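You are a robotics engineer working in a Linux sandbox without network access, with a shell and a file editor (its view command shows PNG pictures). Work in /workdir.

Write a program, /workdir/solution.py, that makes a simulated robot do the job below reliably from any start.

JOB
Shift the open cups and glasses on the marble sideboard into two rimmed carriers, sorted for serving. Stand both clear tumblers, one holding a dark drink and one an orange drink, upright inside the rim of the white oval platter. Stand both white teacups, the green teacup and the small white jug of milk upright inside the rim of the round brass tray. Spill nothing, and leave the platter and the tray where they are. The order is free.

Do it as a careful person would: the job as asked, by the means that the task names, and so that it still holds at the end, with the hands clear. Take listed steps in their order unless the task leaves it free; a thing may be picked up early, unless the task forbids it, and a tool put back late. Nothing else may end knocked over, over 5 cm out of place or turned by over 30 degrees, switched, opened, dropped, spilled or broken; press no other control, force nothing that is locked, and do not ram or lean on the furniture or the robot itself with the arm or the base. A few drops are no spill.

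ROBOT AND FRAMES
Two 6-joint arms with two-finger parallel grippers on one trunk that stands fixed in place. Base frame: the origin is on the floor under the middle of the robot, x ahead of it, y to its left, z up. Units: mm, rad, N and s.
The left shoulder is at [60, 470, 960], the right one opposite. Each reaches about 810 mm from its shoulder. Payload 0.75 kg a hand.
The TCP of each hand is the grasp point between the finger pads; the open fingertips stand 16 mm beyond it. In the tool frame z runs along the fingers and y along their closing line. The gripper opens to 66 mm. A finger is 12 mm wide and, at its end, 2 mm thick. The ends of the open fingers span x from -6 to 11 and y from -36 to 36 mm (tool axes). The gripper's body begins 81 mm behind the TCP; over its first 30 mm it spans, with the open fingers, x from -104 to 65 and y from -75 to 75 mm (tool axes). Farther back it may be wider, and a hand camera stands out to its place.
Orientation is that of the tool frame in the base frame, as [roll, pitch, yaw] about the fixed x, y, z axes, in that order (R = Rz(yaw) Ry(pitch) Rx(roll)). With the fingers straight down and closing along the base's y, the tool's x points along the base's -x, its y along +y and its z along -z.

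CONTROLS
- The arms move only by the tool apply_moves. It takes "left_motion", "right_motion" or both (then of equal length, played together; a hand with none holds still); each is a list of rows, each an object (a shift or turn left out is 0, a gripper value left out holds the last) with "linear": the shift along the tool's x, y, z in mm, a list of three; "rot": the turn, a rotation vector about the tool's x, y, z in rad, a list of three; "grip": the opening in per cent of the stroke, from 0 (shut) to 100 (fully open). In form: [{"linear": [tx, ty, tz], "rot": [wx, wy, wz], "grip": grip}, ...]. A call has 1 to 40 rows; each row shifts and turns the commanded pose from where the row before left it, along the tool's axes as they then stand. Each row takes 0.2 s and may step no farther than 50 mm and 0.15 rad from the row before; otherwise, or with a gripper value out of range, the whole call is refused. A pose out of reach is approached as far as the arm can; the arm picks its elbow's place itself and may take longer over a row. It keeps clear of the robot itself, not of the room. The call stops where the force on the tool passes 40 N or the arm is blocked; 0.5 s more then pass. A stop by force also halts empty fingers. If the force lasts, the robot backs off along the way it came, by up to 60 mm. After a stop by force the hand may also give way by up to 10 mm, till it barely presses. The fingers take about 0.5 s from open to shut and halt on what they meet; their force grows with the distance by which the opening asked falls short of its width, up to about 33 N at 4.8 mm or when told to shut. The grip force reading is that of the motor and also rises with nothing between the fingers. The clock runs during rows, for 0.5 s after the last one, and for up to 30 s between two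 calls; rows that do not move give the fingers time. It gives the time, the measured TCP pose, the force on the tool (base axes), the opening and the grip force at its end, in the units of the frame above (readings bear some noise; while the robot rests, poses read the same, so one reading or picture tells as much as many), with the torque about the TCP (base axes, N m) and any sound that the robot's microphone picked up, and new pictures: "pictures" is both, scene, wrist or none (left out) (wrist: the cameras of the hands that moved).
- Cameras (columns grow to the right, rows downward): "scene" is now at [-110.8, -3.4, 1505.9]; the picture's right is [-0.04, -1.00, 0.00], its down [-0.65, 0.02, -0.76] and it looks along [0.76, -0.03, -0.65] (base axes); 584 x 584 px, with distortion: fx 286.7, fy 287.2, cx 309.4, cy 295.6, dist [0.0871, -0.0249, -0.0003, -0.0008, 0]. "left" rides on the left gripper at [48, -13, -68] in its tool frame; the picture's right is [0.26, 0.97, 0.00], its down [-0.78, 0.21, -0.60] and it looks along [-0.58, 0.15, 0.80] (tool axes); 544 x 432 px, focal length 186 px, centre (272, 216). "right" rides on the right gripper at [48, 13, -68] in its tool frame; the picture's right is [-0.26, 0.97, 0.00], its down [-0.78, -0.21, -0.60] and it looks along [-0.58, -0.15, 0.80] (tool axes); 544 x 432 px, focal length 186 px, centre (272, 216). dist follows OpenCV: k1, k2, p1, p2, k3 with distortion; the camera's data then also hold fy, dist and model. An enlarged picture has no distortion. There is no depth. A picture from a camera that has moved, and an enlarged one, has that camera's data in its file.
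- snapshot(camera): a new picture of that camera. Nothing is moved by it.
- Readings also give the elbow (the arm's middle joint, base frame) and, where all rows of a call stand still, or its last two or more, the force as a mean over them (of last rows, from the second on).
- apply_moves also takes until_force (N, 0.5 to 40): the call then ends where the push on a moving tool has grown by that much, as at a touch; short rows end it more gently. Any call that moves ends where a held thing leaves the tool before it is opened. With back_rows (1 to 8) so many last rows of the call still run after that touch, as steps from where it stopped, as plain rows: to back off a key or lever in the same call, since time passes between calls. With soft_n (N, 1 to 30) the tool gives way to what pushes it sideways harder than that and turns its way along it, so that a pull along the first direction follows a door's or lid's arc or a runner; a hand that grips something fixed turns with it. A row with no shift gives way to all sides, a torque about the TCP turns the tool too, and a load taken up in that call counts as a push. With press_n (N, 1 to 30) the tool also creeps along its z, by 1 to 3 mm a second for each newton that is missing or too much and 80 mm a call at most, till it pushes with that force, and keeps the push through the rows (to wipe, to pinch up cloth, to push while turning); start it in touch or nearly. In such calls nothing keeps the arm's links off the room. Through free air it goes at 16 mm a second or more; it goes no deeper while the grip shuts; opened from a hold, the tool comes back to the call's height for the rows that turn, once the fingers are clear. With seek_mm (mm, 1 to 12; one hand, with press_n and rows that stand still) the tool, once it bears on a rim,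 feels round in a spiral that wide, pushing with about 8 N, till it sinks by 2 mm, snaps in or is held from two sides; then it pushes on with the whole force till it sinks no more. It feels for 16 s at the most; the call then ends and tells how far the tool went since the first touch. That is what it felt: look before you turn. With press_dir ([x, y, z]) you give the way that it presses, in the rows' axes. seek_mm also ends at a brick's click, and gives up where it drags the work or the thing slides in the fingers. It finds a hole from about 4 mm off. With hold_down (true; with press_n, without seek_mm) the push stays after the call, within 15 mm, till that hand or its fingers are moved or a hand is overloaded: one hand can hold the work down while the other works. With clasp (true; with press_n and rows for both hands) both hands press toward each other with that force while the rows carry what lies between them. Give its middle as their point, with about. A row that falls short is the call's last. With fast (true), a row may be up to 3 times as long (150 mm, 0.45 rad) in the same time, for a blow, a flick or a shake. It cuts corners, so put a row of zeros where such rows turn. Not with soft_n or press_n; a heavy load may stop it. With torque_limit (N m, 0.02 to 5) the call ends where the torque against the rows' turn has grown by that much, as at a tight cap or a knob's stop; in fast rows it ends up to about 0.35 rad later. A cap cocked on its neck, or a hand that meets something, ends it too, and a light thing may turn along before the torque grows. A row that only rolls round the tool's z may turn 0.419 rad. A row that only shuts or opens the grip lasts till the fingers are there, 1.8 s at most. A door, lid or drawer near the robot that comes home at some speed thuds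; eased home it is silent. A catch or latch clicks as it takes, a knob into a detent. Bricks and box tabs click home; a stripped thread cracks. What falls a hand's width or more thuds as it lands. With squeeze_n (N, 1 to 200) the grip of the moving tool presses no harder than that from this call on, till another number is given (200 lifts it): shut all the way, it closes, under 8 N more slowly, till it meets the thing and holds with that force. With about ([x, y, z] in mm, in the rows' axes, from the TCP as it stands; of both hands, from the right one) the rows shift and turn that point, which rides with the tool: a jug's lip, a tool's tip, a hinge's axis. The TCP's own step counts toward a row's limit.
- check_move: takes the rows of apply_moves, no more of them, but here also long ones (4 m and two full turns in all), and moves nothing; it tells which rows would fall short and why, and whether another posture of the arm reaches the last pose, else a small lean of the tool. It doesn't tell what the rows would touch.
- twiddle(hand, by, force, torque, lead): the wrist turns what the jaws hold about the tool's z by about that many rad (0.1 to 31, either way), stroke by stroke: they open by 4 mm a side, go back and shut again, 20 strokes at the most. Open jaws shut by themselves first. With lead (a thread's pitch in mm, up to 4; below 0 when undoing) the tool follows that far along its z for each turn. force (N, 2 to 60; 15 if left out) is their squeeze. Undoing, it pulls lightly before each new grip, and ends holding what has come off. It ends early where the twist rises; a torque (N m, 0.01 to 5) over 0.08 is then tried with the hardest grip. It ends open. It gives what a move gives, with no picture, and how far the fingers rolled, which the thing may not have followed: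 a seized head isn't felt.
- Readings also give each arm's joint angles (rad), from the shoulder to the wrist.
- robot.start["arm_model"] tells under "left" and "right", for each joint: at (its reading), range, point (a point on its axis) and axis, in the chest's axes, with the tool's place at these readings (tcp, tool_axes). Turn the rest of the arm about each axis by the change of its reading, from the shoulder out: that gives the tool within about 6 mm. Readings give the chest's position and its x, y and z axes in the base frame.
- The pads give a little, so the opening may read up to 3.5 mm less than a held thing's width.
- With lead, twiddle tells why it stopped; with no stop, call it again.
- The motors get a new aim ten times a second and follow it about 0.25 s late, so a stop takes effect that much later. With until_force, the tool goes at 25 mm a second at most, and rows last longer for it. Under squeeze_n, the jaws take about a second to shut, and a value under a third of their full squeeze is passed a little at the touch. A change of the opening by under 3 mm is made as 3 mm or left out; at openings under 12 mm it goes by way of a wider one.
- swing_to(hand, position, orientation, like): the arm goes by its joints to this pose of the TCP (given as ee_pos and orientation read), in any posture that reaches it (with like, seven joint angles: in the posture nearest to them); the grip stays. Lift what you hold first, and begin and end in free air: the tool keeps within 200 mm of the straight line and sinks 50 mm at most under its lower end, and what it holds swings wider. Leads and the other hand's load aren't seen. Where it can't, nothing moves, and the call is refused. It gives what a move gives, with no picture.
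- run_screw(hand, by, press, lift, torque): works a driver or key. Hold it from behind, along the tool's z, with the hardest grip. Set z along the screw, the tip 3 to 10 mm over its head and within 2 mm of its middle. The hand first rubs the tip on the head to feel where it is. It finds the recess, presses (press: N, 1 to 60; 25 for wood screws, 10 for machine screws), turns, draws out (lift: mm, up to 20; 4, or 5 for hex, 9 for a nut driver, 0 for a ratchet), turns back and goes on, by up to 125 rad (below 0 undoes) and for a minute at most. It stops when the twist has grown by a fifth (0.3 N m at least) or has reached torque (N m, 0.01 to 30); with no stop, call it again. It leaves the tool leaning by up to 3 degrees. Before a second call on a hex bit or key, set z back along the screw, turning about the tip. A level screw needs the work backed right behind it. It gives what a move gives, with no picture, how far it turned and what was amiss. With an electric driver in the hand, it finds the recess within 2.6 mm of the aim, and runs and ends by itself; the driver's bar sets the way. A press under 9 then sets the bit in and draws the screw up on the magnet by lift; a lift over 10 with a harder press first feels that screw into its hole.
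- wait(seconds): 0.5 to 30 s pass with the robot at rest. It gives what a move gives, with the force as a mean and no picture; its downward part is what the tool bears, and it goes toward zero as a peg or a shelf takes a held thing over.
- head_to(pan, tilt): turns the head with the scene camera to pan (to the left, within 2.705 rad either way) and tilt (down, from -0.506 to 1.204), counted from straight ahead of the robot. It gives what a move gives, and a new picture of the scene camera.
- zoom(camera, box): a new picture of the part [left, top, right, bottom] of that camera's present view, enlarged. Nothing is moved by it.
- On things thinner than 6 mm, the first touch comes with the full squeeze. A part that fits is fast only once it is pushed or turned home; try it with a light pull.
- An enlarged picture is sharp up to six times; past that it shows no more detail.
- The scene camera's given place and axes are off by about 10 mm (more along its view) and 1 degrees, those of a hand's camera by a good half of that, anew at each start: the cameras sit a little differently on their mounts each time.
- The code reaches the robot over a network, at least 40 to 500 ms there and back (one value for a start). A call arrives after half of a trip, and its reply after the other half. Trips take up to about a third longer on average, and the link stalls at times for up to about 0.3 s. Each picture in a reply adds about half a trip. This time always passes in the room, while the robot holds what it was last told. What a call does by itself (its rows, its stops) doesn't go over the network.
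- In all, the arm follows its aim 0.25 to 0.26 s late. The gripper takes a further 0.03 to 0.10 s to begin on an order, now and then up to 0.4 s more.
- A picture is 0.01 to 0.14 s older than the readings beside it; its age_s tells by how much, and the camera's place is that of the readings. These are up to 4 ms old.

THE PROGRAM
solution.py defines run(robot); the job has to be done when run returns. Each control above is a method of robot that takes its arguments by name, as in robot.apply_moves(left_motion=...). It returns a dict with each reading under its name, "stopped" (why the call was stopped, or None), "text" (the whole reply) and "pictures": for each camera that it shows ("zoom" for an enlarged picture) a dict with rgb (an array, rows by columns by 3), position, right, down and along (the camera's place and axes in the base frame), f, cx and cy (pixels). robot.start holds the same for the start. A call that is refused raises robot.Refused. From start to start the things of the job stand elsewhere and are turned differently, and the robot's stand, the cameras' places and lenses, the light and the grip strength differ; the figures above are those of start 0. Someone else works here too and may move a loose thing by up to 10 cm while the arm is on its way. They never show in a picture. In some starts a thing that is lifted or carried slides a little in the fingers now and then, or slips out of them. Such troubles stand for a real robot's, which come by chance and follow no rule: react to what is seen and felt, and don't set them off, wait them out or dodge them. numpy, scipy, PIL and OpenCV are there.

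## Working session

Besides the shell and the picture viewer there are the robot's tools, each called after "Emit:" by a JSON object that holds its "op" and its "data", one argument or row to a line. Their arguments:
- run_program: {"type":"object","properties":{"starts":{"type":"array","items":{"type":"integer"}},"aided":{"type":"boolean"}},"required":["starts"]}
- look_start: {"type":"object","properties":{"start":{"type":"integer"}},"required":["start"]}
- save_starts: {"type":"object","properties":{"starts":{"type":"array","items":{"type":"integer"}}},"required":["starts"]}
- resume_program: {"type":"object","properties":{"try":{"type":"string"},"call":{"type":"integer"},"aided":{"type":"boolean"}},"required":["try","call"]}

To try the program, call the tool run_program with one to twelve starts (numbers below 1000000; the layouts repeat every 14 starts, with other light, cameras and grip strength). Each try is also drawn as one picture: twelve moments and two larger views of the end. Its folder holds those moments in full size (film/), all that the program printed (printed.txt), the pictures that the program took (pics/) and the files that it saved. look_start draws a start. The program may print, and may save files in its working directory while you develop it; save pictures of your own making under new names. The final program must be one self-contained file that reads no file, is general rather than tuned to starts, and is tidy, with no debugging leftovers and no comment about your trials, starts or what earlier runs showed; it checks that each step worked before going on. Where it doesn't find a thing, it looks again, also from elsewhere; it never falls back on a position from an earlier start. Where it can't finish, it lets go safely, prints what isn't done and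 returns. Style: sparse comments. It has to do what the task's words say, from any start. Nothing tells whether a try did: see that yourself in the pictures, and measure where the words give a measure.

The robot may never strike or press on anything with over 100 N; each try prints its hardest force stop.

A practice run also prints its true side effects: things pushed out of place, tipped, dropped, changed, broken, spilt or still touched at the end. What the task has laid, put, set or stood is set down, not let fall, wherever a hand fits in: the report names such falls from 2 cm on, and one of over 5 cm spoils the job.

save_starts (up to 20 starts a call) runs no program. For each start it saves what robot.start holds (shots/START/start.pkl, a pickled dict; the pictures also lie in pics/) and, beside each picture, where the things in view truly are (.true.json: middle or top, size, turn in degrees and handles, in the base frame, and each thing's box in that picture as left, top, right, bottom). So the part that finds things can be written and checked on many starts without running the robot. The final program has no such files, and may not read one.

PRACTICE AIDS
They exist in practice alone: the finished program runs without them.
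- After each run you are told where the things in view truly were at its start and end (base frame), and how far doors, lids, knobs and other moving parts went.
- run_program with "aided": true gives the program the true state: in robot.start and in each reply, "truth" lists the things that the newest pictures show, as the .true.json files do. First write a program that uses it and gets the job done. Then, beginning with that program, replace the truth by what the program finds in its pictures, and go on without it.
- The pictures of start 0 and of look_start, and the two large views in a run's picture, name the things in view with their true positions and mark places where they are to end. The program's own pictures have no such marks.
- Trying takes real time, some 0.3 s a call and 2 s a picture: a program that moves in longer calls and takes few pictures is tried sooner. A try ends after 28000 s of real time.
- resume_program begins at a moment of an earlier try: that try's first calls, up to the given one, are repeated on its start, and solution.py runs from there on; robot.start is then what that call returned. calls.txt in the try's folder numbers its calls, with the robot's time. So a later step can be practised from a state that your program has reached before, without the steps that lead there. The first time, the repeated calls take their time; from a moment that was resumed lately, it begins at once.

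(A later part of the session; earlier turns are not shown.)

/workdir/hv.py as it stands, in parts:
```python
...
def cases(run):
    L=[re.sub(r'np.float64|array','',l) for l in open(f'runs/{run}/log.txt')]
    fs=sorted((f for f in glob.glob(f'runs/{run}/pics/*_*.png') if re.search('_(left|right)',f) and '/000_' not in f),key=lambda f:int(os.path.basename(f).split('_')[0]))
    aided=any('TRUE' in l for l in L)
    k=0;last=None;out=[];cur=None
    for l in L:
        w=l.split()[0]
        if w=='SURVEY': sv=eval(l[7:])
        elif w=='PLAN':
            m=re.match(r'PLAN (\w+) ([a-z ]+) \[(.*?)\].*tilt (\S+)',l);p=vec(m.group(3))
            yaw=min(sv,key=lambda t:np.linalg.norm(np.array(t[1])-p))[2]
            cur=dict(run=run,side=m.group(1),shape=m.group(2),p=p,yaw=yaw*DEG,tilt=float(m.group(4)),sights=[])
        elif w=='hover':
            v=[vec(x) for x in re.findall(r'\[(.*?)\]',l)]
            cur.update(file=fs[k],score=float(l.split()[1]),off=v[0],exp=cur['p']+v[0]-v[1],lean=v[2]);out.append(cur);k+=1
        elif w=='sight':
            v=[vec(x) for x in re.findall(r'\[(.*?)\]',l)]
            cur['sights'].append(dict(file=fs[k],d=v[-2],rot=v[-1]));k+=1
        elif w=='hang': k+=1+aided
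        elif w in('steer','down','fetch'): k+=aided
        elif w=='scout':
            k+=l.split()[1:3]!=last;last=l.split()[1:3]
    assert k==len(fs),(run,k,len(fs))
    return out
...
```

Emit:
{"op": "run_program", "data": {
  "starts": [81,87,40,73,58,84,85,80,74,36,49,10],
  "aided": true
}}

```text
start 81: the program ran to its end; ended at 662 s after 441 calls; force stops 0; side effects: none; picture: runs/022_start81/film.png
truly, at the start (base frame, mm): tumbler middle [566.0, -396.0, 976.0], turned 2.0 degrees; platter top [535.0, -160.0, 936.0], turned 0.0 degrees; tumbler middle [424.0, -364.0, 976.0], turned 34.0 degrees; teacup middle [522.0, -522.0, 961.0], turned 84.0 degrees; brass tray top [520.0, 140.0, 933.0], turned -90.0 degrees; teacup middle [396.0, 387.0, 961.0], turned -109.0 degrees; teacup middle [530.0, 392.0, 961.0], turned 90.0 degrees; milk jug middle [435.0, 583.0, 980.0], turned 154.0 degrees; candle drawer ring middle [352.0, -645.0, 832.0], turned to 0.0 degrees (shut 0.0, open 120.0); drawer key middle [365.0, 90.0, 842.0], turned to -0.0 degrees (shut 0.0, open 90.0); brass tray middle [520.0, 140.0, 943.0], turned -90.0 degrees; silk daisy middle [547.0, 407.0, 1181.0], turned -90.0 degrees; silk marigold middle [588.0, 369.0, 1181.0], turned -90.0 degrees; silk marigold middle [570.0, 394.0, 1212.0], turned -90.0 degrees; silk marigold middle [609.0, 358.0, 1205.0], turned -90.0 degrees; silver drawer ring middle [352.0, 385.0, 832.0], turned to 0.0 degrees (shut 0.0, open 120.0)
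truly, at the end (base frame, mm): tumbler middle [499.0, -158.0, 982.0], turned 46.0 degrees; tumbler middle [592.0, -160.0, 982.0], turned 46.0 degrees; teacup middle [474.0, 50.0, 965.0], turned 164.0 degrees; brass tray top [520.0, 140.0, 933.0], turned -90.0 degrees; teacup middle [606.0, 111.0, 965.0], turned -138.0 degrees; teacup middle [550.0, 239.0, 965.0], turned 42.0 degrees; milk jug middle [430.0, 186.0, 984.0], turned 90.0 degrees; candle drawer ring middle [352.0, -645.0, 832.0], turned to 0.0 degrees (shut 0.0, open 120.0); silk marigold middle [551.0, 531.0, 1183.0], turned -90.0 degrees; silk marigold middle [546.0, 459.0, 1181.0], turned -90.0 degrees; linen drawer ring middle [352.0, 845.0, 832.0], turned to 0.0 degrees (shut 0.0, open 120.0); silk marigold middle [545.0, 486.0, 1219.0], turned -90.0 degrees; silk marigold middle [583.0, 564.0, 1183.0], turned -90.0 degrees; silk marigold middle [572.0, 537.0, 1217.0], turned -90.0 degrees; silk daisy middle [547.0, 407.0, 1181.0], turned -90.0 degrees; silver drawer ring middle [352.0, 385.0, 832.0], turned to 0.0 degrees (shut 0.0, open 120.0)
truly, parts that move: candle drawer ring turns from 0 (shut) to 120 (open) degrees: 0 at the start, 0 to 0 on the way, 0 at the end; drawer key turns from 0 (shut) to 90 (open) degrees: -0 at the start, -0 to -0 on the way, -0 at the end; silver drawer ring turns from 0 (shut) to 120 (open) degrees: 0 at the start, 0 to 0 on the way, 0 at the end; linen drawer ring turns from 0 (shut) to 120 (open) degrees: 0 at the start, 0 to 0 on the way, 0 at the end; candle drawer slides from 0 (shut) to 400 (open) mm: 0 at the start, 0 to 0 on the way, 0 at the end; silver drawer slides from 0 (shut) to 400 (open) mm: 0 at the start, 0 to 0 on the way, 0 at the end
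All six vessels stand on their carriers.

start 87: the program ran to its end; ended at 645 s after 463 calls; force stops 0; side effects: none; picture: runs/022_start87/film.png
truly, at the start (base frame, mm): tumbler middle [590.0, -451.0, 976.0], turned 153.0 degrees; platter top [535.0, -160.0, 936.0], turned 0.0 degrees; tumbler middle [447.0, -347.0, 976.0], turned -172.0 degrees; teacup middle [397.0, -566.0, 961.0], turned -143.0 degrees; brass tray top [520.0, 140.0, 933.0], turned -90.0 degrees; teacup middle [403.0, 421.0, 961.0], turned 55.0 degrees; teacup middle [530.0, 392.0, 961.0], turned 90.0 degrees; milk jug middle [501.0, 656.0, 980.0], turned 46.0 degrees; candle drawer ring middle [352.0, -645.0, 832.0], turned to 0.0 degrees (shut 0.0, open 120.0); drawer key middle [365.0, 90.0, 842.0], turned to -0.0 degrees (shut 0.0, open 90.0); brass tray middle [520.0, 140.0, 943.0], turned -90.0 degrees; silk daisy middle [547.0, 407.0, 1181.0], turned -90.0 degrees; silk marigold middle [588.0, 369.0, 1181.0], turned -90.0 degrees; silk marigold middle [570.0, 394.0, 1212.0], turned -90.0 degrees; silk marigold middle [609.0, 358.0, 1205.0], turned -90.0 degrees; silver drawer ring middle [352.0, 385.0, 832.0], turned to 0.0 degrees (shut 0.0, open 120.0)
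truly, at the end (base frame, mm): tumbler middle [494.0, -162.0, 982.0], turned -174.0 degrees; platter top [535.0, -160.0, 936.0], turned 0.0 degrees; tumbler middle [581.0, -162.0, 982.0], turned -163.0 degrees; teacup middle [465.0, 53.0, 965.0], turned -169.0 degrees; brass tray top [520.0, 139.0, 933.0], turned -90.0 degrees; teacup middle [616.0, 125.0, 965.0], turned 81.0 degrees; teacup middle [566.0, 237.0, 965.0], turned 28.0 degrees; milk jug middle [451.0, 174.0, 984.0], turned -15.0 degrees; candle drawer ring middle [352.0, -645.0, 832.0], turned to 0.0 degrees (shut 0.0, open 120.0); silk marigold middle [551.0, 531.0, 1183.0], turned -90.0 degrees; silk marigold middle [546.0, 459.0, 1181.0], turned -90.0 degrees; linen drawer ring middle [352.0, 845.0, 832.0], turned to 0.0 degrees (shut 0.0, open 120.0); silk marigold middle [545.0, 486.0, 1219.0], turned -90.0 degrees; silk marigold middle [583.0, 564.0, 1183.0], turned -90.0 degrees; silk marigold middle [572.0, 537.0, 1217.0], turned -90.0 degrees; silk daisy middle [547.0, 407.0, 1181.0], turned -90.0 degrees
truly, parts that move: candle drawer ring turns from 0 (shut) to 120 (open) degrees: 0 at the start, 0 to 0 on the way, 0 at the end; drawer key turns from 0 (shut) to 90 (open) degrees: -0 at the start, -0 to -0 on the way, -0 at the end; silver drawer ring turns from 0 (shut) to 120 (open) degrees: 0 at the start, 0 to 0 on the way, 0 at the end; linen drawer ring turns from 0 (shut) to 120 (open) degrees: 0 at the start, 0 to 0 on the way, 0 at the end; candle drawer slides from 0 (shut) to 400 (open) mm: 0 at the start, 0 to 0 on the way, 0 at the end; silver drawer slides from 0 (shut) to 400 (open) mm: 0 at the start, 0 to 0 on the way, 0 at the end; linen drawer slides from 0 (shut) to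 400 (open) mm: 0 at the start, 0 to 0 on the way, 0 at the end
Trouble: the teacup has slid in the fingers.
All six vessels stand on their carriers.

start 40: the program ran to its end; ended at 586 s after 427 calls; force stops 0; side effects: none; picture: runs/022_start40/film.png
truly, at the start (base frame, mm): tumbler middle [449.0, -464.0, 976.0], turned -84.0 degrees; platter top [435.0, -210.0, 936.0], turned 0.0 degrees; tumbler middle [336.0, -440.0, 976.0], turned 143.0 degrees; teacup middle [404.0, -588.0, 961.0], turned -149.0 degrees; brass tray top [420.0, 90.0, 933.0], turned -90.0 degrees; teacup middle [302.0, 349.0, 961.0], turned 149.0 degrees; teacup middle [430.0, 342.0, 961.0], turned 90.0 degrees; milk jug middle [304.0, 576.0, 980.0], turned 100.0 degrees; brass tray middle [420.0, 90.0, 943.0], turned -90.0 degrees; serving platter middle [435.0, -210.0, 944.0], turned 0.0 degrees; silk marigold middle [488.0, 319.0, 1181.0], turned -90.0 degrees; silk daisy middle [447.0, 357.0, 1181.0], turned -90.0 degrees; drawer key middle [265.0, 40.0, 842.0], turned to -0.0 degrees (shut 0.0, open 90.0); silk marigold middle [509.0, 308.0, 1205.0], turned -90.0 degrees; silk marigold middle [470.0, 344.0, 1212.0], turned -90.0 degrees; silk daisy middle [544.0, 312.0, 1183.0], turned -90.0 degrees
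truly, at the end (base frame, mm): tumbler middle [385.0, -207.0, 982.0], turned -49.0 degrees; tumbler middle [500.0, -211.0, 982.0], turned 151.0 degrees; teacup middle [405.0, -8.0, 965.0], turned -149.0 degrees; teacup middle [506.0, 95.0, 965.0], turned 159.0 degrees; teacup middle [442.0, 191.0, 965.0], turned 19.0 degrees; milk jug middle [347.0, 95.0, 984.0], turned -6.0 degrees; silk marigold middle [451.0, 481.0, 1183.0], turned -90.0 degrees; candle drawer ring middle [252.0, -695.0, 832.0], turned to 0.0 degrees (shut 0.0, open 120.0); silk marigold middle [483.0, 514.0, 1183.0], turned -90.0 degrees; silk marigold middle [446.0, 409.0, 1181.0], turned -90.0 degrees; linen drawer ring middle [252.0, 795.0, 832.0], turned to 0.0 degrees (shut 0.0, open 120.0); silk marigold middle [472.0, 487.0, 1217.0], turned -90.0 degrees; silk marigold middle [445.0, 436.0, 1219.0], turned -90.0 degrees; silk daisy middle [447.0, 357.0, 1181.0], turned -90.0 degrees; silk marigold middle [517.0, 517.0, 1213.0], turned -90.0 degrees; silk marigold middle [555.0, 520.0, 1184.0], turned -90.0 degrees
truly, parts that move: drawer key turns from 0 (shut) to 90 (open) degrees: -0 at the start, -0 to -0 on the way, -0 at the end; silver drawer ring turns from 0 (shut) to 120 (open) degrees: 0 at the start, 0 to 0 on the way, 0 at the end; linen drawer ring turns from 0 (shut) to 120 (open) degrees: 0 at the start, 0 to 0 on the way, 0 at the end; candle drawer ring turns from 0 (shut) to 120 (open) degrees: 0 at the start, 0 to 0 on the way, 0 at the end; candle drawer slides from 0 (shut) to 400 (open) mm: 0 at the start, 0 to 0 on the way, 0 at the end; silver drawer slides from 0 (shut) to 400 (open) mm: 0 at the start, 0 to 0 on the way, 0 at the end
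All six vessels stand on their carriers.

start 73: the program ran to its end; ended at 754 s after 439 calls; force stops 0; side effects: none; picture: runs/022_start73/film.png
truly, at the start (base frame, mm): tumbler middle [590.0, -451.0, 976.0], turned 153.0 degrees; platter top [535.0, -160.0, 936.0], turned 0.0 degrees; tumbler middle [447.0, -347.0, 976.0], turned -172.0 degrees; teacup middle [397.0, -566.0, 961.0], turned -143.0 degrees; brass tray top [520.0, 140.0, 933.0], turned -90.0 degrees; teacup middle [403.0, 421.0, 961.0], turned 55.0 degrees; teacup middle [530.0, 392.0, 961.0], turned 90.0 degrees; milk jug middle [501.0, 656.0, 980.0], turned 46.0 degrees; silk daisy middle [547.0, 407.0, 1181.0], turned -90.0 degrees; brass tray middle [520.0, 140.0, 943.0], turned -90.0 degrees; silk marigold middle [588.0, 369.0, 1181.0], turned -90.0 degrees; candle drawer ring middle [352.0, -645.0, 832.0], turned to 0.0 degrees (shut 0.0, open 120.0); drawer key middle [365.0, 90.0, 842.0], turned to -0.0 degrees (shut 0.0, open 90.0); silk marigold middle [570.0, 394.0, 1212.0], turned -90.0 degrees; silk marigold middle [546.0, 459.0, 1181.0], turned -90.0 degrees; silk marigold middle [609.0, 358.0, 1205.0], turned -90.0 degrees
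truly, at the end (base frame, mm): tumbler middle [486.0, -158.0, 982.0], turned -170.0 degrees; tumbler middle [596.0, -154.0, 982.0], turned -174.0 degrees; teacup middle [465.0, 50.0, 965.0], turned -166.0 degrees; brass tray top [520.0, 140.0, 933.0], turned -90.0 degrees; teacup middle [623.0, 119.0, 965.0], turned 36.0 degrees; teacup middle [573.0, 238.0, 965.0], turned 25.0 degrees; milk jug middle [452.0, 183.0, 984.0], turned 0.0 degrees; candle drawer ring middle [352.0, -645.0, 832.0], turned to 0.0 degrees (shut 0.0, open 120.0); silk marigold middle [551.0, 531.0, 1183.0], turned -90.0 degrees; silk marigold middle [546.0, 459.0, 1181.0], turned -90.0 degrees; linen drawer ring middle [352.0, 845.0, 832.0], turned to 0.0 degrees (shut 0.0, open 120.0); silk marigold middle [545.0, 486.0, 1219.0], turned -90.0 degrees; silk marigold middle [583.0, 564.0, 1183.0], turned -90.0 degrees; silk marigold middle [572.0, 537.0, 1217.0], turned -90.0 degrees; silk daisy middle [547.0, 407.0, 1181.0], turned -90.0 degrees; silver drawer ring middle [352.0, 385.0, 832.0], turned to 0.0 degrees (shut 0.0, open 120.0)
truly, parts that move: candle drawer ring turns from 0 (shut) to 120 (open) degrees: 0 at the start, 0 to 0 on the way, 0 at the end; drawer key turns from 0 (shut) to 90 (open) degrees: -0 at the start, -0 to -0 on the way, -0 at the end; linen drawer ring turns from 0 (shut) to 120 (open) degrees: 0 at the start, 0 to 0 on the way, 0 at the end; silver drawer ring turns from 0 (shut) to 120 (open) degrees: 0 at the start, 0 to 0 on the way, 0 at the end; silver drawer slides from 0 (shut) to 400 (open) mm: 0 at the start, 0 to 0 on the way, 0 at the end; candle drawer slides from 0 (shut) to 400 (open) mm: 0 at the start, 0 to 0 on the way, 0 at the end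; linen drawer slides from 0 (shut) to 400 (open) mm: 0 at the start, 0 to 0 on the way, 0 at the end
Trouble: the handle of the teacup points elsewhere.
All six vessels stand on their carriers.

start 58: the program ran to its end; ended at 619 s after 445 calls; force stops 0; side effects: none; picture: runs/022_start58/film.png
truly, at the start (base frame, mm): tumbler middle [570.0, -397.0, 976.0], turned 86.0 degrees; platter top [535.0, -110.0, 936.0], turned 0.0 degrees; tumbler middle [457.0, -359.0, 976.0], turned -122.0 degrees; teacup middle [541.0, -496.0, 961.0], turned -180.0 degrees; brass tray top [520.0, 190.0, 933.0], turned -90.0 degrees; teacup middle [399.0, 458.0, 961.0], turned -134.0 degrees; teacup middle [530.0, 442.0, 961.0], turned 90.0 degrees; milk jug middle [430.0, 651.0, 980.0], turned -16.0 degrees; candle drawer ring middle [352.0, -595.0, 832.0], turned to 0.0 degrees (shut 0.0, open 120.0); drawer key middle [365.0, 140.0, 842.0], turned to -0.0 degrees (shut 0.0, open 90.0); brass tray middle [520.0, 190.0, 943.0], turned -90.0 degrees; silk daisy middle [547.0, 457.0, 1181.0], turned -90.0 degrees; silk marigold middle [588.0, 419.0, 1181.0], turned -90.0 degrees; silver drawer ring middle [352.0, -135.0, 832.0], turned to 0.0 degrees (shut 0.0, open 120.0); serving platter middle [535.0, -110.0, 944.0], turned 0.0 degrees; silk marigold middle [570.0, 444.0, 1212.0], turned -90.0 degrees
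truly, at the end (base frame, mm): tumbler middle [488.0, -108.0, 982.0], turned 125.0 degrees; platter top [535.0, -110.0, 936.0], turned 0.0 degrees; tumbler middle [586.0, -106.0, 982.0], turned -99.0 degrees; teacup middle [477.0, 113.0, 965.0], turned 165.0 degrees; brass tray top [520.0, 190.0, 933.0], turned -90.0 degrees; teacup middle [597.0, 149.0, 965.0], turned -175.0 degrees; teacup middle [573.0, 281.0, 965.0], turned 10.0 degrees; milk jug middle [450.0, 223.0, 984.0], turned -30.0 degrees; candle drawer ring middle [352.0, -595.0, 832.0], turned to 0.0 degrees (shut 0.0, open 120.0); silk marigold middle [551.0, 581.0, 1183.0], turned -90.0 degrees; silk marigold middle [546.0, 509.0, 1181.0], turned -90.0 degrees; silk marigold middle [545.0, 536.0, 1219.0], turned -90.0 degrees; silk daisy middle [547.0, 457.0, 1181.0], turned -90.0 degrees; silver drawer ring middle [352.0, 435.0, 832.0], turned to 0.0 degrees (shut 0.0, open 120.0); silk marigold middle [572.0, 587.0, 1217.0], turned -90.0 degrees; silk marigold middle [583.0, 614.0, 1183.0], turned -90.0 degrees
truly, parts that move: candle drawer ring turns from 0 (shut) to 120 (open) degrees: 0 at the start, 0 to 0 on the way, 0 at the end; drawer key turns from 0 (shut) to 90 (open) degrees: -0 at the start, -0 to -0 on the way, -0 at the end; silver drawer ring turns from 0 (shut) to 120 (open) degrees: 0 at the start, 0 to 0 on the way, 0 at the end; silver drawer slides from 0 (shut) to 400 (open) mm: 0 at the start, 0 to 0 on the way, 0 at the end; candle drawer slides from 0 (shut) to 400 (open) mm: 0 at the start, 0 to 0 on the way, 0 at the end; linen drawer ring turns from 0 (shut) to 120 (open) degrees: 0 at the start, 0 to 0 on the way, 0 at the end
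All six vessels stand on their carriers.

start 84: the program ran to its end; ended at 674 s after 420 calls; force stops 0; side effects: none; picture: runs/022_start84/film.png
truly, at the start (base frame, mm): tumbler middle [588.0, -481.0, 976.0], turned 116.0 degrees; platter top [535.0, -210.0, 936.0], turned 0.0 degrees; tumbler middle [389.0, -412.0, 976.0], turned -61.0 degrees; teacup middle [423.0, -550.0, 961.0], turned 83.0 degrees; brass tray top [520.0, 90.0, 933.0], turned -90.0 degrees; teacup middle [389.0, 342.0, 961.0], turned 88.0 degrees; teacup middle [530.0, 342.0, 961.0], turned 90.0 degrees; milk jug middle [434.0, 552.0, 980.0], turned -101.0 degrees; drawer key middle [365.0, 40.0, 842.0], turned to -0.0 degrees (shut 0.0, open 90.0); brass tray middle [520.0, 90.0, 943.0], turned -90.0 degrees; candle drawer ring middle [352.0, -695.0, 832.0], turned to 0.0 degrees (shut 0.0, open 120.0); silk daisy middle [547.0, 357.0, 1181.0], turned -90.0 degrees; silk marigold middle [588.0, 319.0, 1181.0], turned -90.0 degrees; silk marigold middle [570.0, 344.0, 1212.0], turned -90.0 degrees; silk marigold middle [609.0, 308.0, 1205.0], turned -90.0 degrees; silk marigold middle [546.0, 409.0, 1181.0], turned -90.0 degrees
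truly, at the end (base frame, mm): tumbler middle [490.0, -216.0, 982.0], turned 158.0 degrees; tumbler middle [593.0, -210.0, 982.0], turned -41.0 degrees; teacup middle [503.0, -7.0, 965.0], turned -176.0 degrees; teacup middle [560.0, 108.0, 965.0], turned 68.0 degrees; teacup middle [455.0, 45.0, 965.0], turned -2.0 degrees; milk jug middle [441.0, 158.0, 984.0], turned -158.0 degrees; candle drawer ring middle [352.0, -695.0, 832.0], turned to 0.0 degrees (shut 0.0, open 120.0); linen drawer ring middle [352.0, 795.0, 832.0], turned to 0.0 degrees (shut 0.0, open 120.0); silk marigold middle [551.0, 481.0, 1183.0], turned -90.0 degrees; silk marigold middle [546.0, 409.0, 1181.0], turned -90.0 degrees; silk marigold middle [583.0, 514.0, 1183.0], turned -90.0 degrees; silk marigold middle [545.0, 436.0, 1219.0], turned -90.0 degrees; silk marigold middle [572.0, 487.0, 1217.0], turned -90.0 degrees
truly, parts that move: drawer key turns from 0 (shut) to 90 (open) degrees: -0 at the start, -0 to -0 on the way, -0 at the end; candle drawer ring turns from 0 (shut) to 120 (open) degrees: 0 at the start, 0 to 0 on the way, 0 at the end; linen drawer ring turns from 0 (shut) to 120 (open) degrees: 0 at the start, 0 to 0 on the way, 0 at the end; silver drawer ring turns from 0 (shut) to 120 (open) degrees: 0 at the start, 0 to 0 on the way, 0 at the end; candle drawer slides from 0 (shut) to 400 (open) mm: 0 at the start, 0 to 0 on the way, 0 at the end; silver drawer slides from 0 (shut) to 400 (open) mm: 0 at the start, 0 to 0 on the way, 0 at the end; silver drawer ring turns from 0 (shut) to 120 (open) degrees: 0 at the start, 0 to 0 on the way, 0 at the end; silver drawer ring turns from 0 (shut) to 120 (open) degrees: 0 at the start, 0 to 0 on the way, 0 at the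 end
All six vessels stand on their carriers.

start 85: the program ran to its end; ended at 716 s after 430 calls; force stops 0; side effects: none; picture: runs/022_start85/film.png
truly, at the start (base frame, mm): tumbler middle [482.0, -372.0, 976.0], turned 179.0 degrees; platter top [485.0, -160.0, 936.0], turned 0.0 degrees; tumbler middle [343.0, -428.0, 976.0], turned 170.0 degrees; teacup middle [469.0, -510.0, 961.0], turned 54.0 degrees; brass tray top [470.0, 140.0, 933.0], turned -90.0 degrees; teacup middle [336.0, 404.0, 961.0], turned -103.0 degrees; teacup middle [480.0, 392.0, 961.0], turned 90.0 degrees; milk jug middle [382.0, 603.0, 980.0], turned 131.0 degrees; serving platter middle [485.0, -160.0, 944.0], turned 0.0 degrees; brass tray middle [470.0, 140.0, 943.0], turned -90.0 degrees; drawer key middle [315.0, 90.0, 842.0], turned to -0.0 degrees (shut 0.0, open 90.0); silver drawer ring middle [302.0, -185.0, 832.0], turned to 0.0 degrees (shut 0.0, open 120.0); silk daisy middle [497.0, 407.0, 1181.0], turned -90.0 degrees; silk marigold middle [538.0, 369.0, 1181.0], turned -90.0 degrees; silk marigold middle [520.0, 394.0, 1212.0], turned -90.0 degrees; silk marigold middle [559.0, 358.0, 1205.0], turned -90.0 degrees
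truly, at the end (base frame, mm): tumbler middle [427.0, -156.0, 982.0], turned -158.0 degrees; tumbler middle [537.0, -157.0, 982.0], turned -178.0 degrees; teacup middle [454.0, 63.0, 965.0], turned 85.0 degrees; brass tray top [470.0, 140.0, 933.0], turned -90.0 degrees; teacup middle [571.0, 111.0, 965.0], turned -106.0 degrees; teacup middle [510.0, 243.0, 965.0], turned 25.0 degrees; milk jug middle [376.0, 187.0, 984.0], turned 98.0 degrees; silk marigold middle [501.0, 531.0, 1183.0], turned -90.0 degrees; candle drawer ring middle [302.0, -645.0, 832.0], turned to 0.0 degrees (shut 0.0, open 120.0); silk marigold middle [496.0, 459.0, 1181.0], turned -90.0 degrees; silk marigold middle [533.0, 564.0, 1183.0], turned -90.0 degrees; silk marigold middle [495.0, 486.0, 1219.0], turned -90.0 degrees; silk marigold middle [522.0, 537.0, 1217.0], turned -90.0 degrees; linen drawer ring middle [302.0, 845.0, 832.0], turned to 0.0 degrees (shut 0.0, open 120.0); silk daisy middle [497.0, 407.0, 1181.0], turned -90.0 degrees; silver drawer ring middle [302.0, 385.0, 832.0], turned to 0.0 degrees (shut 0.0, open 120.0)
truly, parts that move: drawer key turns from 0 (shut) to 90 (open) degrees: -0 at the start, -0 to -0 on the way, -0 at the end; silver drawer ring turns from 0 (shut) to 120 (open) degrees: 0 at the start, 0 to 0 on the way, 0 at the end; candle drawer ring turns from 0 (shut) to 120 (open) degrees: 0 at the start, 0 to 0 on the way, 0 at the end; linen drawer ring turns from 0 (shut) to 120 (open) degrees: 0 at the start, 0 to 0 on the way, 0 at the end; silver drawer slides from 0 (shut) to 400 (open) mm: 0 at the start, 0 to 0 on the way, 0 at the end; candle drawer slides from 0 (shut) to 400 (open) mm: 0 at the start, 0 to 0 on the way, 0 at the end
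All six vessels stand on their carriers.

start 80: the program ran to its end; ended at 699 s after 449 calls; force stops 0; side effects: none; picture: runs/022_start80/film.png
truly, at the start (base frame, mm): tumbler middle [614.0, -449.0, 976.0], turned 66.0 degrees; platter top [535.0, -160.0, 936.0], turned 0.0 degrees; tumbler middle [395.0, -346.0, 976.0], turned 100.0 degrees; teacup middle [463.0, -557.0, 961.0], turned -86.0 degrees; brass tray top [520.0, 140.0, 933.0], turned -90.0 degrees; teacup middle [410.0, 392.0, 961.0], turned 90.0 degrees; teacup middle [530.0, 392.0, 961.0], turned 90.0 degrees; milk jug middle [488.0, 622.0, 980.0], turned 79.0 degrees; drawer key middle [365.0, 90.0, 842.0], turned to -0.0 degrees (shut 0.0, open 90.0); brass tray middle [520.0, 140.0, 943.0], turned -90.0 degrees; silver drawer ring middle [352.0, -185.0, 832.0], turned to 0.0 degrees (shut 0.0, open 120.0); serving platter middle [535.0, -160.0, 944.0], turned 0.0 degrees; silk daisy middle [547.0, 407.0, 1181.0], turned -90.0 degrees; silk marigold middle [588.0, 369.0, 1181.0], turned -90.0 degrees; silk marigold middle [570.0, 394.0, 1212.0], turned -90.0 degrees; silk marigold middle [609.0, 358.0, 1205.0], turned -90.0 degrees
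truly, at the end (base frame, mm): tumbler middle [489.0, -159.0, 982.0], turned 110.0 degrees; tumbler middle [593.0, -164.0, 982.0], turned 116.0 degrees; teacup middle [529.0, 50.0, 965.0], turned 15.0 degrees; brass tray top [520.0, 140.0, 933.0], turned -90.0 degrees; teacup middle [575.0, 155.0, 965.0], turned 57.0 degrees; teacup middle [526.0, 243.0, 965.0], turned 21.0 degrees; milk jug middle [424.0, 152.0, 984.0], turned 74.0 degrees; candle drawer ring middle [352.0, -645.0, 832.0], turned to 0.0 degrees (shut 0.0, open 120.0); silk marigold middle [551.0, 531.0, 1183.0], turned -90.0 degrees; silk marigold middle [546.0, 459.0, 1181.0], turned -90.0 degrees; linen drawer ring middle [352.0, 845.0, 832.0], turned to 0.0 degrees (shut 0.0, open 120.0); silk marigold middle [545.0, 486.0, 1219.0], turned -90.0 degrees; silk marigold middle [583.0, 564.0, 1183.0], turned -90.0 degrees; silk marigold middle [572.0, 537.0, 1217.0], turned -90.0 degrees; silk daisy middle [547.0, 407.0, 1181.0], turned -90.0 degrees; silver drawer ring middle [352.0, 385.0, 832.0], turned to 0.0 degrees (shut 0.0, open 120.0)
truly, parts that move: drawer key turns from 0 (shut) to 90 (open) degrees: -0 at the start, -0 to -0 on the way, -0 at the end; silver drawer ring turns from 0 (shut) to 120 (open) degrees: 0 at the start, 0 to 0 on the way, 0 at the end; linen drawer ring turns from 0 (shut) to 120 (open) degrees: 0 at the start, 0 to 0 on the way, 0 at the end; candle drawer ring turns from 0 (shut) to 120 (open) degrees: 0 at the start, 0 to 0 on the way, 0 at the end; candle drawer slides from 0 (shut) to 400 (open) mm: 0 at the start, 0 to 0 on the way, 0 at the end; silver drawer slides from 0 (shut) to 400 (open) mm: 0 at the start, 0 to 0 on the way, 0 at the end
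Trouble: the teacup has slid in the fingers.
Trouble: the teacup has slid in the fingers.
All six vessels stand on their carriers.

start 74: the program ran to its end; ended at 850 s after 507 calls; force stops 0; side effects: none; picture: runs/022_start74/film.png
truly, at the start (base frame, mm): tumbler middle [555.0, -324.0, 976.0], turned 42.0 degrees; platter top [535.0, -110.0, 936.0], turned 0.0 degrees; tumbler middle [410.0, -290.0, 976.0], turned -90.0 degrees; teacup middle [394.0, -406.0, 961.0], turned -95.0 degrees; brass tray top [520.0, 190.0, 933.0], turned -90.0 degrees; teacup middle [379.0, 436.0, 961.0], turned -89.0 degrees; teacup middle [530.0, 442.0, 961.0], turned 90.0 degrees; milk jug middle [464.0, 651.0, 980.0], turned -172.0 degrees; candle drawer ring middle [352.0, -595.0, 832.0], turned to 0.0 degrees (shut 0.0, open 120.0); brass tray middle [520.0, 190.0, 943.0], turned -90.0 degrees; drawer key middle [365.0, 140.0, 842.0], turned to -0.0 degrees (shut 0.0, open 90.0); silk daisy middle [547.0, 457.0, 1181.0], turned -90.0 degrees; silk marigold middle [588.0, 419.0, 1181.0], turned -90.0 degrees; silk marigold middle [570.0, 444.0, 1212.0], turned -90.0 degrees; silk marigold middle [609.0, 408.0, 1205.0], turned -90.0 degrees; silk marigold middle [546.0, 509.0, 1181.0], turned -90.0 degrees
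truly, at the end (base frame, mm): tumbler middle [485.0, -111.0, 982.0], turned 69.0 degrees; tumbler middle [585.0, -114.0, 982.0], turned -79.0 degrees; teacup middle [494.0, 101.0, 965.0], turned 18.0 degrees; brass tray top [520.0, 190.0, 933.0], turned -90.0 degrees; teacup middle [613.0, 146.0, 965.0], turned -115.0 degrees; teacup middle [562.0, 277.0, 965.0], turned 18.0 degrees; milk jug middle [428.0, 239.0, 984.0], turned 103.0 degrees; candle drawer ring middle [352.0, -595.0, 832.0], turned to 0.0 degrees (shut 0.0, open 120.0); silk marigold middle [551.0, 581.0, 1183.0], turned -90.0 degrees; silk marigold middle [546.0, 509.0, 1181.0], turned -90.0 degrees; silk marigold middle [545.0, 536.0, 1219.0], turned -90.0 degrees; silver drawer ring middle [352.0, 435.0, 832.0], turned to 0.0 degrees (shut 0.0, open 120.0); silk daisy middle [547.0, 457.0, 1181.0], turned -90.0 degrees; silk marigold middle [572.0, 587.0, 1217.0], turned -90.0 degrees; silk marigold middle [583.0, 614.0, 1183.0], turned -90.0 degrees; linen drawer ring middle [352.0, 895.0, 832.0], turned to 0.0 degrees (shut 0.0, open 120.0)
truly, parts that move: candle drawer ring turns from 0 (shut) to 120 (open) degrees: 0 at the start, 0 to 0 on the way, 0 at the end; drawer key turns from 0 (shut) to 90 (open) degrees: -0 at the start, -0 to -0 on the way, -0 at the end; candle drawer slides from 0 (shut) to 400 (open) mm: 0 at the start, 0 to 0 on the way, 0 at the end; silver drawer ring turns from 0 (shut) to 120 (open) degrees: 0 at the start, 0 to 0 on the way, 0 at the end; linen drawer ring turns from 0 (shut) to 120 (open) degrees: 0 at the start, 0 to 0 on the way, 0 at the end; silver drawer slides from 0 (shut) to 400 (open) mm: 0 at the start, 0 to 0 on the way, 0 at the end
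Trouble: the teacup has slid in the fingers.
Trouble: the tumbler has slid in the fingers.
Trouble: the right arm was stopped: stopped in row 1 (right hand): the held thing left the tool; the commanded pose is now the measured one.
All six vessels stand on their carriers.

start 36: the program ran to its end; ended at 731 s after 421 calls; force stops 0; side effects: none; picture: runs/022_start36/film.png
truly, at the start (base frame, mm): tumbler middle [516.0, -344.0, 976.0], turned 93.0 degrees; platter top [535.0, -110.0, 936.0], turned 0.0 degrees; tumbler middle [385.0, -336.0, 976.0], turned -88.0 degrees; teacup middle [467.0, -498.0, 961.0], turned 38.0 degrees; brass tray top [520.0, 190.0, 933.0], turned -90.0 degrees; teacup middle [410.0, 442.0, 961.0], turned 90.0 degrees; teacup middle [530.0, 442.0, 961.0], turned 90.0 degrees; milk jug middle [529.0, 707.0, 980.0], turned 4.0 degrees; brass tray middle [520.0, 190.0, 943.0], turned -90.0 degrees; silver drawer ring middle [352.0, -135.0, 832.0], turned to 0.0 degrees (shut 0.0, open 120.0); serving platter middle [535.0, -110.0, 944.0], turned 0.0 degrees; drawer key middle [365.0, 140.0, 842.0], turned to -0.0 degrees (shut 0.0, open 90.0); silk daisy middle [547.0, 457.0, 1181.0], turned -90.0 degrees; silk marigold middle [588.0, 419.0, 1181.0], turned -90.0 degrees; silk marigold middle [570.0, 444.0, 1212.0], turned -90.0 degrees; silk marigold middle [609.0, 408.0, 1205.0], turned -90.0 degrees
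truly, at the end (base frame, mm): tumbler middle [485.0, -107.0, 982.0], turned 101.0 degrees; platter top [535.0, -110.0, 936.0], turned 0.0 degrees; tumbler middle [583.0, -110.0, 982.0], turned -68.0 degrees; teacup middle [460.0, 117.0, 965.0], turned 135.0 degrees; brass tray top [520.0, 190.0, 933.0], turned -90.0 degrees; teacup middle [616.0, 153.0, 965.0], turned 53.0 degrees; teacup middle [577.0, 280.0, 965.0], turned 21.0 degrees; milk jug middle [449.0, 224.0, 984.0], turned -43.0 degrees; candle drawer ring middle [352.0, -595.0, 832.0], turned to 0.0 degrees (shut 0.0, open 120.0); silk marigold middle [551.0, 581.0, 1183.0], turned -90.0 degrees; silk marigold middle [546.0, 509.0, 1181.0], turned -90.0 degrees; silk marigold middle [545.0, 536.0, 1219.0], turned -90.0 degrees; silk daisy middle [547.0, 457.0, 1181.0], turned -90.0 degrees; silver drawer ring middle [352.0, 435.0, 832.0], turned to 0.0 degrees (shut 0.0, open 120.0); silk marigold middle [583.0, 614.0, 1183.0], turned -90.0 degrees; silk marigold middle [572.0, 587.0, 1217.0], turned -90.0 degrees
truly, parts that move: silver drawer ring turns from 0 (shut) to 120 (open) degrees: 0 at the start, 0 to 0 on the way, 0 at the end; drawer key turns from 0 (shut) to 90 (open) degrees: -0 at the start, -0 to -0 on the way, -0 at the end; silver drawer ring turns from 0 (shut) to 120 (open) degrees: 0 at the start, 0 to 0 on the way, 0 at the end; silver drawer ring turns from 0 (shut) to 120 (open) degrees: 0 at the start, 0 to 0 on the way, 0 at the end; candle drawer ring turns from 0 (shut) to 120 (open) degrees: 0 at the start, 0 to 0 on the way, 0 at the end; linen drawer ring turns from 0 (shut) to 120 (open) degrees: 0 at the start, 0 to 0 on the way, 0 at the end; silver drawer slides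 from 0 (shut) to 400 (open) mm: 0 at the start, 0 to 0 on the way, 0 at the end; candle drawer slides from 0 (shut) to 400 (open) mm: 0 at the start, 0 to 0 on the way, 0 at the end
All six vessels stand on their carriers.

start 49: the program ran to its end; ended at 632 s after 409 calls; force stops 0; side effects: none; picture: runs/022_start49/film.png
truly, at the start (base frame, mm): tumbler middle [512.0, -317.0, 976.0], turned 104.0 degrees; platter top [435.0, -110.0, 936.0], turned 0.0 degrees; tumbler middle [298.0, -334.0, 976.0], turned -56.0 degrees; teacup middle [310.0, -526.0, 961.0], turned -110.0 degrees; brass tray top [438.0, 196.0, 933.0], turned -179.0 degrees; teacup middle [310.0, 442.0, 961.0], turned 90.0 degrees; teacup middle [430.0, 442.0, 961.0], turned 90.0 degrees; milk jug middle [342.0, 607.0, 980.0], turned -118.0 degrees; brass tray middle [438.0, 196.0, 943.0], turned -179.0 degrees; silk marigold middle [488.0, 419.0, 1181.0], turned -90.0 degrees; silk marigold middle [584.0, -377.0, 1182.0], turned -90.0 degrees; silk daisy middle [447.0, 457.0, 1181.0], turned -90.0 degrees; silk marigold middle [509.0, 408.0, 1205.0], turned -90.0 degrees; silk marigold middle [579.0, -324.0, 1181.0], turned -90.0 degrees; silk marigold middle [578.0, -350.0, 1208.0], turned -90.0 degrees; silk marigold middle [470.0, 444.0, 1212.0], turned -90.0 degrees
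truly, at the end (base frame, mm): tumbler middle [383.0, -106.0, 982.0], turned 125.0 degrees; tumbler middle [484.0, -111.0, 982.0], turned -42.0 degrees; teacup middle [413.0, 113.0, 965.0], turned 19.0 degrees; brass tray top [438.0, 196.0, 933.0], turned -179.0 degrees; teacup middle [532.0, 170.0, 965.0], turned 80.0 degrees; teacup middle [495.0, 292.0, 965.0], turned 22.0 degrees; milk jug middle [338.0, 226.0, 984.0], turned -146.0 degrees; silk marigold middle [451.0, 581.0, 1183.0], turned -90.0 degrees; silk marigold middle [446.0, 509.0, 1181.0], turned -90.0 degrees; silk marigold middle [445.0, 536.0, 1219.0], turned -90.0 degrees; silk marigold middle [483.0, 614.0, 1183.0], turned -90.0 degrees; candle drawer ring middle [252.0, -595.0, 832.0], turned to 0.0 degrees (shut 0.0, open 120.0); silk daisy middle [447.0, 457.0, 1181.0], turned -90.0 degrees; silk marigold middle [472.0, 587.0, 1217.0], turned -90.0 degrees; silver drawer ring middle [252.0, 435.0, 832.0], turned to 0.0 degrees (shut 0.0, open 120.0); silk marigold middle [467.0, 485.0, 1241.0], turned -90.0 degrees
truly, parts that move: drawer key turns from 0 (shut) to 90 (open) degrees: -0 at the start, -0 to -0 on the way, -0 at the end; candle drawer ring turns from 0 (shut) to 120 (open) degrees: 0 at the start, 0 to 0 on the way, 0 at the end; silver drawer ring turns from 0 (shut) to 120 (open) degrees: 0 at the start, 0 to 0 on the way, 0 at the end; silver drawer slides from 0 (shut) to 400 (open) mm: 0 at the start, 0 to 0 on the way, 0 at the end; candle drawer slides from 0 (shut) to 400 (open) mm: 0 at the start, 0 to 0 on the way, 0 at the end
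All six vessels stand on their carriers.

start 10: the program ran to its end; ended at 680 s after 429 calls; force stops 0; side effects: none; picture: runs/022_start10/film.png
truly, at the start (base frame, mm): tumbler middle [614.0, -449.0, 976.0], turned 66.0 degrees; platter top [535.0, -160.0, 936.0], turned 0.0 degrees; tumbler middle [395.0, -346.0, 976.0], turned 100.0 degrees; teacup middle [463.0, -557.0, 961.0], turned -86.0 degrees; brass tray top [520.0, 140.0, 933.0], turned -90.0 degrees; teacup middle [410.0, 392.0, 961.0], turned 90.0 degrees; teacup middle [530.0, 392.0, 961.0], turned 90.0 degrees; milk jug middle [488.0, 622.0, 980.0], turned 79.0 degrees; candle drawer ring middle [352.0, -645.0, 832.0], turned to 0.0 degrees (shut 0.0, open 120.0); drawer key middle [365.0, 90.0, 842.0], turned to -0.0 degrees (shut 0.0, open 90.0); brass tray middle [520.0, 140.0, 943.0], turned -90.0 degrees; silk daisy middle [547.0, 407.0, 1181.0], turned -90.0 degrees; silk marigold middle [588.0, 369.0, 1181.0], turned -90.0 degrees; silk marigold middle [570.0, 394.0, 1212.0], turned -90.0 degrees; silk marigold middle [609.0, 358.0, 1205.0], turned -90.0 degrees; silk marigold middle [546.0, 459.0, 1181.0], turned -90.0 degrees
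truly, at the end (base frame, mm): tumbler middle [491.0, -161.0, 982.0], turned 117.0 degrees; tumbler middle [586.0, -157.0, 982.0], turned 116.0 degrees; teacup middle [497.0, 62.0, 965.0], turned 18.0 degrees; brass tray top [520.0, 140.0, 933.0], turned -90.0 degrees; teacup middle [607.0, 119.0, 965.0], turned 73.0 degrees; teacup middle [572.0, 235.0, 965.0], turned 31.0 degrees; milk jug middle [441.0, 201.0, 984.0], turned 61.0 degrees; candle drawer ring middle [352.0, -645.0, 832.0], turned to 0.0 degrees (shut 0.0, open 120.0); silk marigold middle [551.0, 531.0, 1183.0], turned -90.0 degrees; silk marigold middle [546.0, 459.0, 1181.0], turned -90.0 degrees; linen drawer ring middle [352.0, 845.0, 832.0], turned to 0.0 degrees (shut 0.0, open 120.0); silk marigold middle [545.0, 486.0, 1219.0], turned -90.0 degrees; silk marigold middle [583.0, 564.0, 1183.0], turned -90.0 degrees; silk marigold middle [572.0, 537.0, 1217.0], turned -90.0 degrees; silk daisy middle [547.0, 407.0, 1181.0], turned -90.0 degrees; silver drawer ring middle [352.0, 385.0, 832.0], turned to 0.0 degrees (shut 0.0, open 120.0)
truly, parts that move: candle drawer ring turns from 0 (shut) to 120 (open) degrees: 0 at the start, 0 to 0 on the way, 0 at the end; drawer key turns from 0 (shut) to 90 (open) degrees: -0 at the start, -0 to -0 on the way, -0 at the end; linen drawer ring turns from 0 (shut) to 120 (open) degrees: 0 at the start, 0 to 0 on the way, 0 at the end; silver drawer ring turns from 0 (shut) to 120 (open) degrees: 0 at the start, 0 to 0 on the way, 0 at the end; candle drawer slides from 0 (shut) to 400 (open) mm: 0 at the start, 0 to 0 on the way, 0 at the end; silver drawer slides from 0 (shut) to 400 (open) mm: 0 at the start, 0 to 0 on the way, 0 at the end
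Trouble: the teacup is not seen where it was.
All six vessels stand on their carriers.
```

```bash
cd /workdir; f(){ sed 's/ q \[.*F \[/ F [/; s/np.float64//g; s/array//; s/TRUE/T/' | cut -c1-${1:-175}; }; echo == 84; grep 'PLAN\|TROUBLE\|SURVEY' runs/022_start84/log.txt | f 420
```

```text
== 84
SURVEY [('brass tray', [513.0, 107.0, 930.0], 0, 1.0), ('platter', [539.0, -193.0, 930.0], 1, 1.0), ('wide urn', [634.0, 434.0, 930.0], 0, 1.0), ('tall urn', [768.0, -404.0, 930.0], 0, 1.0), ('tumbler', [394.0, -396.0, 930.0], 0, 0.87), ('teacup', [375.0, 341.0, 930.0], 90, 0.87), ('tumbler', [595.0, -461.0, 930.0], 0, 0.79), ('teacup', [516.0, 345.0, 930.0], 90, 0.79), ('teacup', [430.0, -545.0, 930.0], 85, 0.66), (
PLAN right tumbler [ 393.8 -395.5  930. ] -> [ 590.2 -191.9  951. ] cost 15.40 tilt 33.12 phi -99.53 top 39.00
SURVEY [('brass tray', [513.0, 107.0, 930.0], 0, 1.0), ('platter', [538.0, -192.0, 930.0], 1, 1.0), ('wide urn', [634.0, 434.0, 930.0], 0, 1.0), ('tall urn', [768.0, -404.0, 930.0], 0, 1.0), ('teacup', [375.0, 341.0, 930.0], 90, 0.9), ('tumbler', [596.0, -191.0, 936.0], 0, 0.82), ('teacup', [516.0, 345.0, 930.0], 90, 0.81), ('tumbler', [595.0, -461.0, 930.0], 0, 0.8), ('teacup', [429.0, -544.0, 930.0], 85, 0.66), ('m
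PLAN left teacup [375.4 341.3 930. ] -> [607.4 101.8 948. ] cost 16.37 tilt 40.37 phi 128.91 top 39.00
SURVEY [('brass tray', [512.0, 107.0, 930.0], 0, 1.0), ('platter', [536.0, -192.0, 930.0], 1, 1.0), ('wide urn', [634.0, 434.0, 930.0], 0, 1.0), ('tall urn', [768.0, -404.0, 930.0], 0, 1.0), ('tumbler', [596.0, -191.0, 936.0], 0, 0.82), ('teacup', [517.0, 345.0, 930.0], 90, 0.8), ('tumbler', [596.0, -461.0, 930.0], 0, 0.8), ('teacup', [609.0, 98.0, 933.0], 80, 0.77), ('teacup', [429.0, -544.0, 930.0], 85, 0.65), ('mi
PLAN right teacup [ 429.  -543.8  930. ] -> [502.1  12.1 948. ] cost 18.43 tilt 40.37 phi 128.91 top 39.00
SURVEY [('brass tray', [511.0, 106.0, 930.0], 0, 1.0), ('platter', [539.0, -193.0, 930.0], 1, 1.0), ('wide urn', [634.0, 434.0, 930.0], 0, 1.0), ('tall urn', [768.0, -404.0, 930.0], 0, 1.0), ('teacup', [548.0, 114.0, 933.0], 70, 0.86), ('tumbler', [595.0, -460.0, 930.0], 0, 0.82), ('teacup', [508.0, 10.0, 933.0], 170, 0.82), ('tumbler', [596.0, -191.0, 936.0], 0, 0.81), ('teacup', [516.0, 345.0, 930.0], 90, 0.79), ('
PLAN left teacup [515.6 344.6 930. ] -> [420.9  77.  948. ] cost 22.58 tilt 47.29 phi 169.05 top 39.00
SURVEY [('brass tray', [513.0, 107.0, 930.0], 0, 1.0), ('platter', [537.0, -192.0, 930.0], 1, 1.0), ('wide urn', [634.0, 434.0, 930.0], 0, 1.0), ('tall urn', [768.0, -404.0, 930.0], 0, 1.0), ('teacup', [549.0, 115.0, 933.0], 70, 0.84), ('tumbler', [595.0, -460.0, 930.0], 0, 0.82), ('tumbler', [596.0, -191.0, 936.0], 0, 0.81), ('teacup', [438.0, 60.0, 933.0], -45, 0.7), ('milk jug', [420.0, 583.0, 930.0], -100, 0.63),
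PLAN right tumbler [ 594.7 -460.5  930. ] -> [ 485.6 -193.   951. ] cost 41.56 tilt 26.16 phi -126.77 top 39.00
SURVEY [('brass tray', [513.0, 107.0, 930.0], 0, 1.0), ('platter', [539.0, -193.0, 930.0], 1, 1.0), ('wide urn', [634.0, 434.0, 930.0], 0, 1.0), ('tall urn', [768.0, -404.0, 930.0], 0, 1.0), ('teacup', [548.0, 114.0, 933.0], 70, 0.87), ('tumbler', [493.0, -199.0, 936.0], 0, 0.83), ('tumbler', [597.0, -191.0, 936.0], 0, 0.68), ('teacup', [438.0, 60.0, 933.0], 0, 0.68), ('teacup', [511.0, 10.0, 933.0], -175, 0.61), ('m
PLAN left milk jug [420.  582.2 930. ] -> [453.  180.5 948. ] cost 74.31 tilt 26.07 phi -110.56 top 39.00
SURVEY [('brass tray', [511.0, 106.0, 930.0], 0, 1.0), ('platter', [540.0, -193.0, 930.0], 1, 1.0), ('wide urn', [634.0, 434.0, 930.0], 0, 1.0), ('tall urn', [768.0, -404.0, 930.0], 0, 1.0), ('milk jug', [449.0, 180.0, 933.0], -155, 0.87), ('tumbler', [493.0, -199.0, 936.0], 0, 0.84), ('teacup', [548.0, 115.0, 933.0], 70, 0.83), ('tumbler', [598.0, -191.0, 936.0], 0, 0.71), ('teacup', [438.0, 60.0, 933.0], 0, 0.68), 
```

```bash
cd /workdir && f(){ sed 's/ q \[.*F \[/ F [/; s/np.float64//g; s/array//; s/TRUE/T/' | cut -c1-${1:-175}; }; for r in 74 80 87; do echo == $r; grep 'PLAN\|hang\|TROUBLE\|steer' runs/022_start$r/log.txt | grep -B4 TROUBLE | f; done
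```

```text
== 74
PLAN left teacup [382.3 433.5 930. ] -> [608.9 137.5 948. ] cost 15.24 tilt 40.37 phi -148.91 top 39.00
hang 0.83 foot [-1.4  1.9 -0.9] rot [ 2.4 -1.2 -0.5] open 4.90 depth 18.81 twist 2.57 ('T', ([377.5, 449. , 946. ]), 3)
hang 0.78 foot [13.4  4.3 -1.7] rot [ 4.3 -9.8  3.8] open 4.10 depth 18.37 twist 13.23 ('T', ([402.3, 365.8, 941. ]), 10)
TROUBLE the teacup has slid in the fingers
--
steer 0.73 seen 0.38 expected [ 499.6 -311.8  934.9] err [-13.1   6.9   0. ] lean [-0.2 -0.3  0. ] for [ 491.2 -309.3  945. ]
hang 0.78 foot [ 0.8  0.4 -0.6] rot [ 0.5 -0.5  0. ] open 3.80 depth 19.33 twist 4.52 ('T', ([ 514., -303.,  967.]), 1)
steer 0.67 seen 0.36 expected [ 492.3 -309.1  965.2] err [16.6 -8.4  0. ] lean [ 0.1  0.5 -0. ] for [ 491.2 -309.3  969. ]
hang 0.27 foot [ 17.6 -15.   -9.1] rot [-10.3 -12.8   0.4] open 3.50 depth 11.47 twist 20.79 ('T', ([ 490., -268.,  930.]), 0)
TROUBLE the tumbler has slid in the fingers
TROUBLE the right arm was stopped: stopped in row 1 (right hand): the held thing left the tool; the commanded pose is now the measured one
== 80
PLAN left teacup [402.1 380.2 930. ] -> [605.9 114.3 948. ] cost 15.85 tilt 40.37 phi 128.91 top 39.00
hang 0.64 foot [-2.4 -2.6 -1.6] rot [-0.7 -1.2  0.3] open 4.70 depth 17.88 twist 1.70 ('T', ([408., 376., 944.]), 2)
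hang 0.83 foot [ -2.1   1.4 -11. ] rot [3.  4.  3.5] open 2.30 depth 7.56 twist 3.11 ('T', ([413. , 321.6, 936. ]), 4)
TROUBLE the teacup has slid in the fingers
--
steer 0.88 seen 0.51 expected [409.1 325.9 967.4] err [1.4 0.5 0. ] lean [-0.2 -0.  -0. ] for [407.3 322.9 969. ]
hang 0.84 foot [ 0.7 -2.4 -0.4] rot [-2.3 -0.6 -0.1] open 3.20 depth 16.57 twist 3.13 ('T', ([429.7, 292.1, 968. ]), 3)
steer 0.85 seen 0.51 expected [422.9 294.1 968.1] err [ 2. -0.  0.] lean [-1.2 -0.5  0. ] for [422.1 294.9 969. ]
hang 0.70 foot [ -3.4   0.7 -10.9] rot [3.3 5.3 2.5] open 2.30 depth 7.71 twist 3.00 ('T', ([567.1, 146. , 949. ]), 5)
TROUBLE the teacup has slid in the fingers
== 87
steer 0.02 seen 0.00 expected [513.3 344.7 943.2] err [ 18.5 -21.1   0. ] lean [0. 0. 0.] for [512.8 345.7 945. ]
hang 0.93 foot [-0.1 -0.2  0.2] rot [ 0.1  0.  -0. ] open 5.00 depth 11.25 twist 2.52 ('T', ([513.9, 348.4, 965. ]), 1)
steer 0.06 seen 0.09 expected [510.7 342.  966. ] err [ -9.7 -16.5   0. ] lean [-0.1 -0.   0. ] for [512.8 345.7 969. ]
hang 0.89 foot [ 0.2 -0.2 -0.1] rot [-0.4 -0.1  0. ] open 5.00 depth 10.80 twist 2.35 ('T', ([514.3, 310.9, 967. ]), 1)
TROUBLE the teacup has slid in the fingers
```

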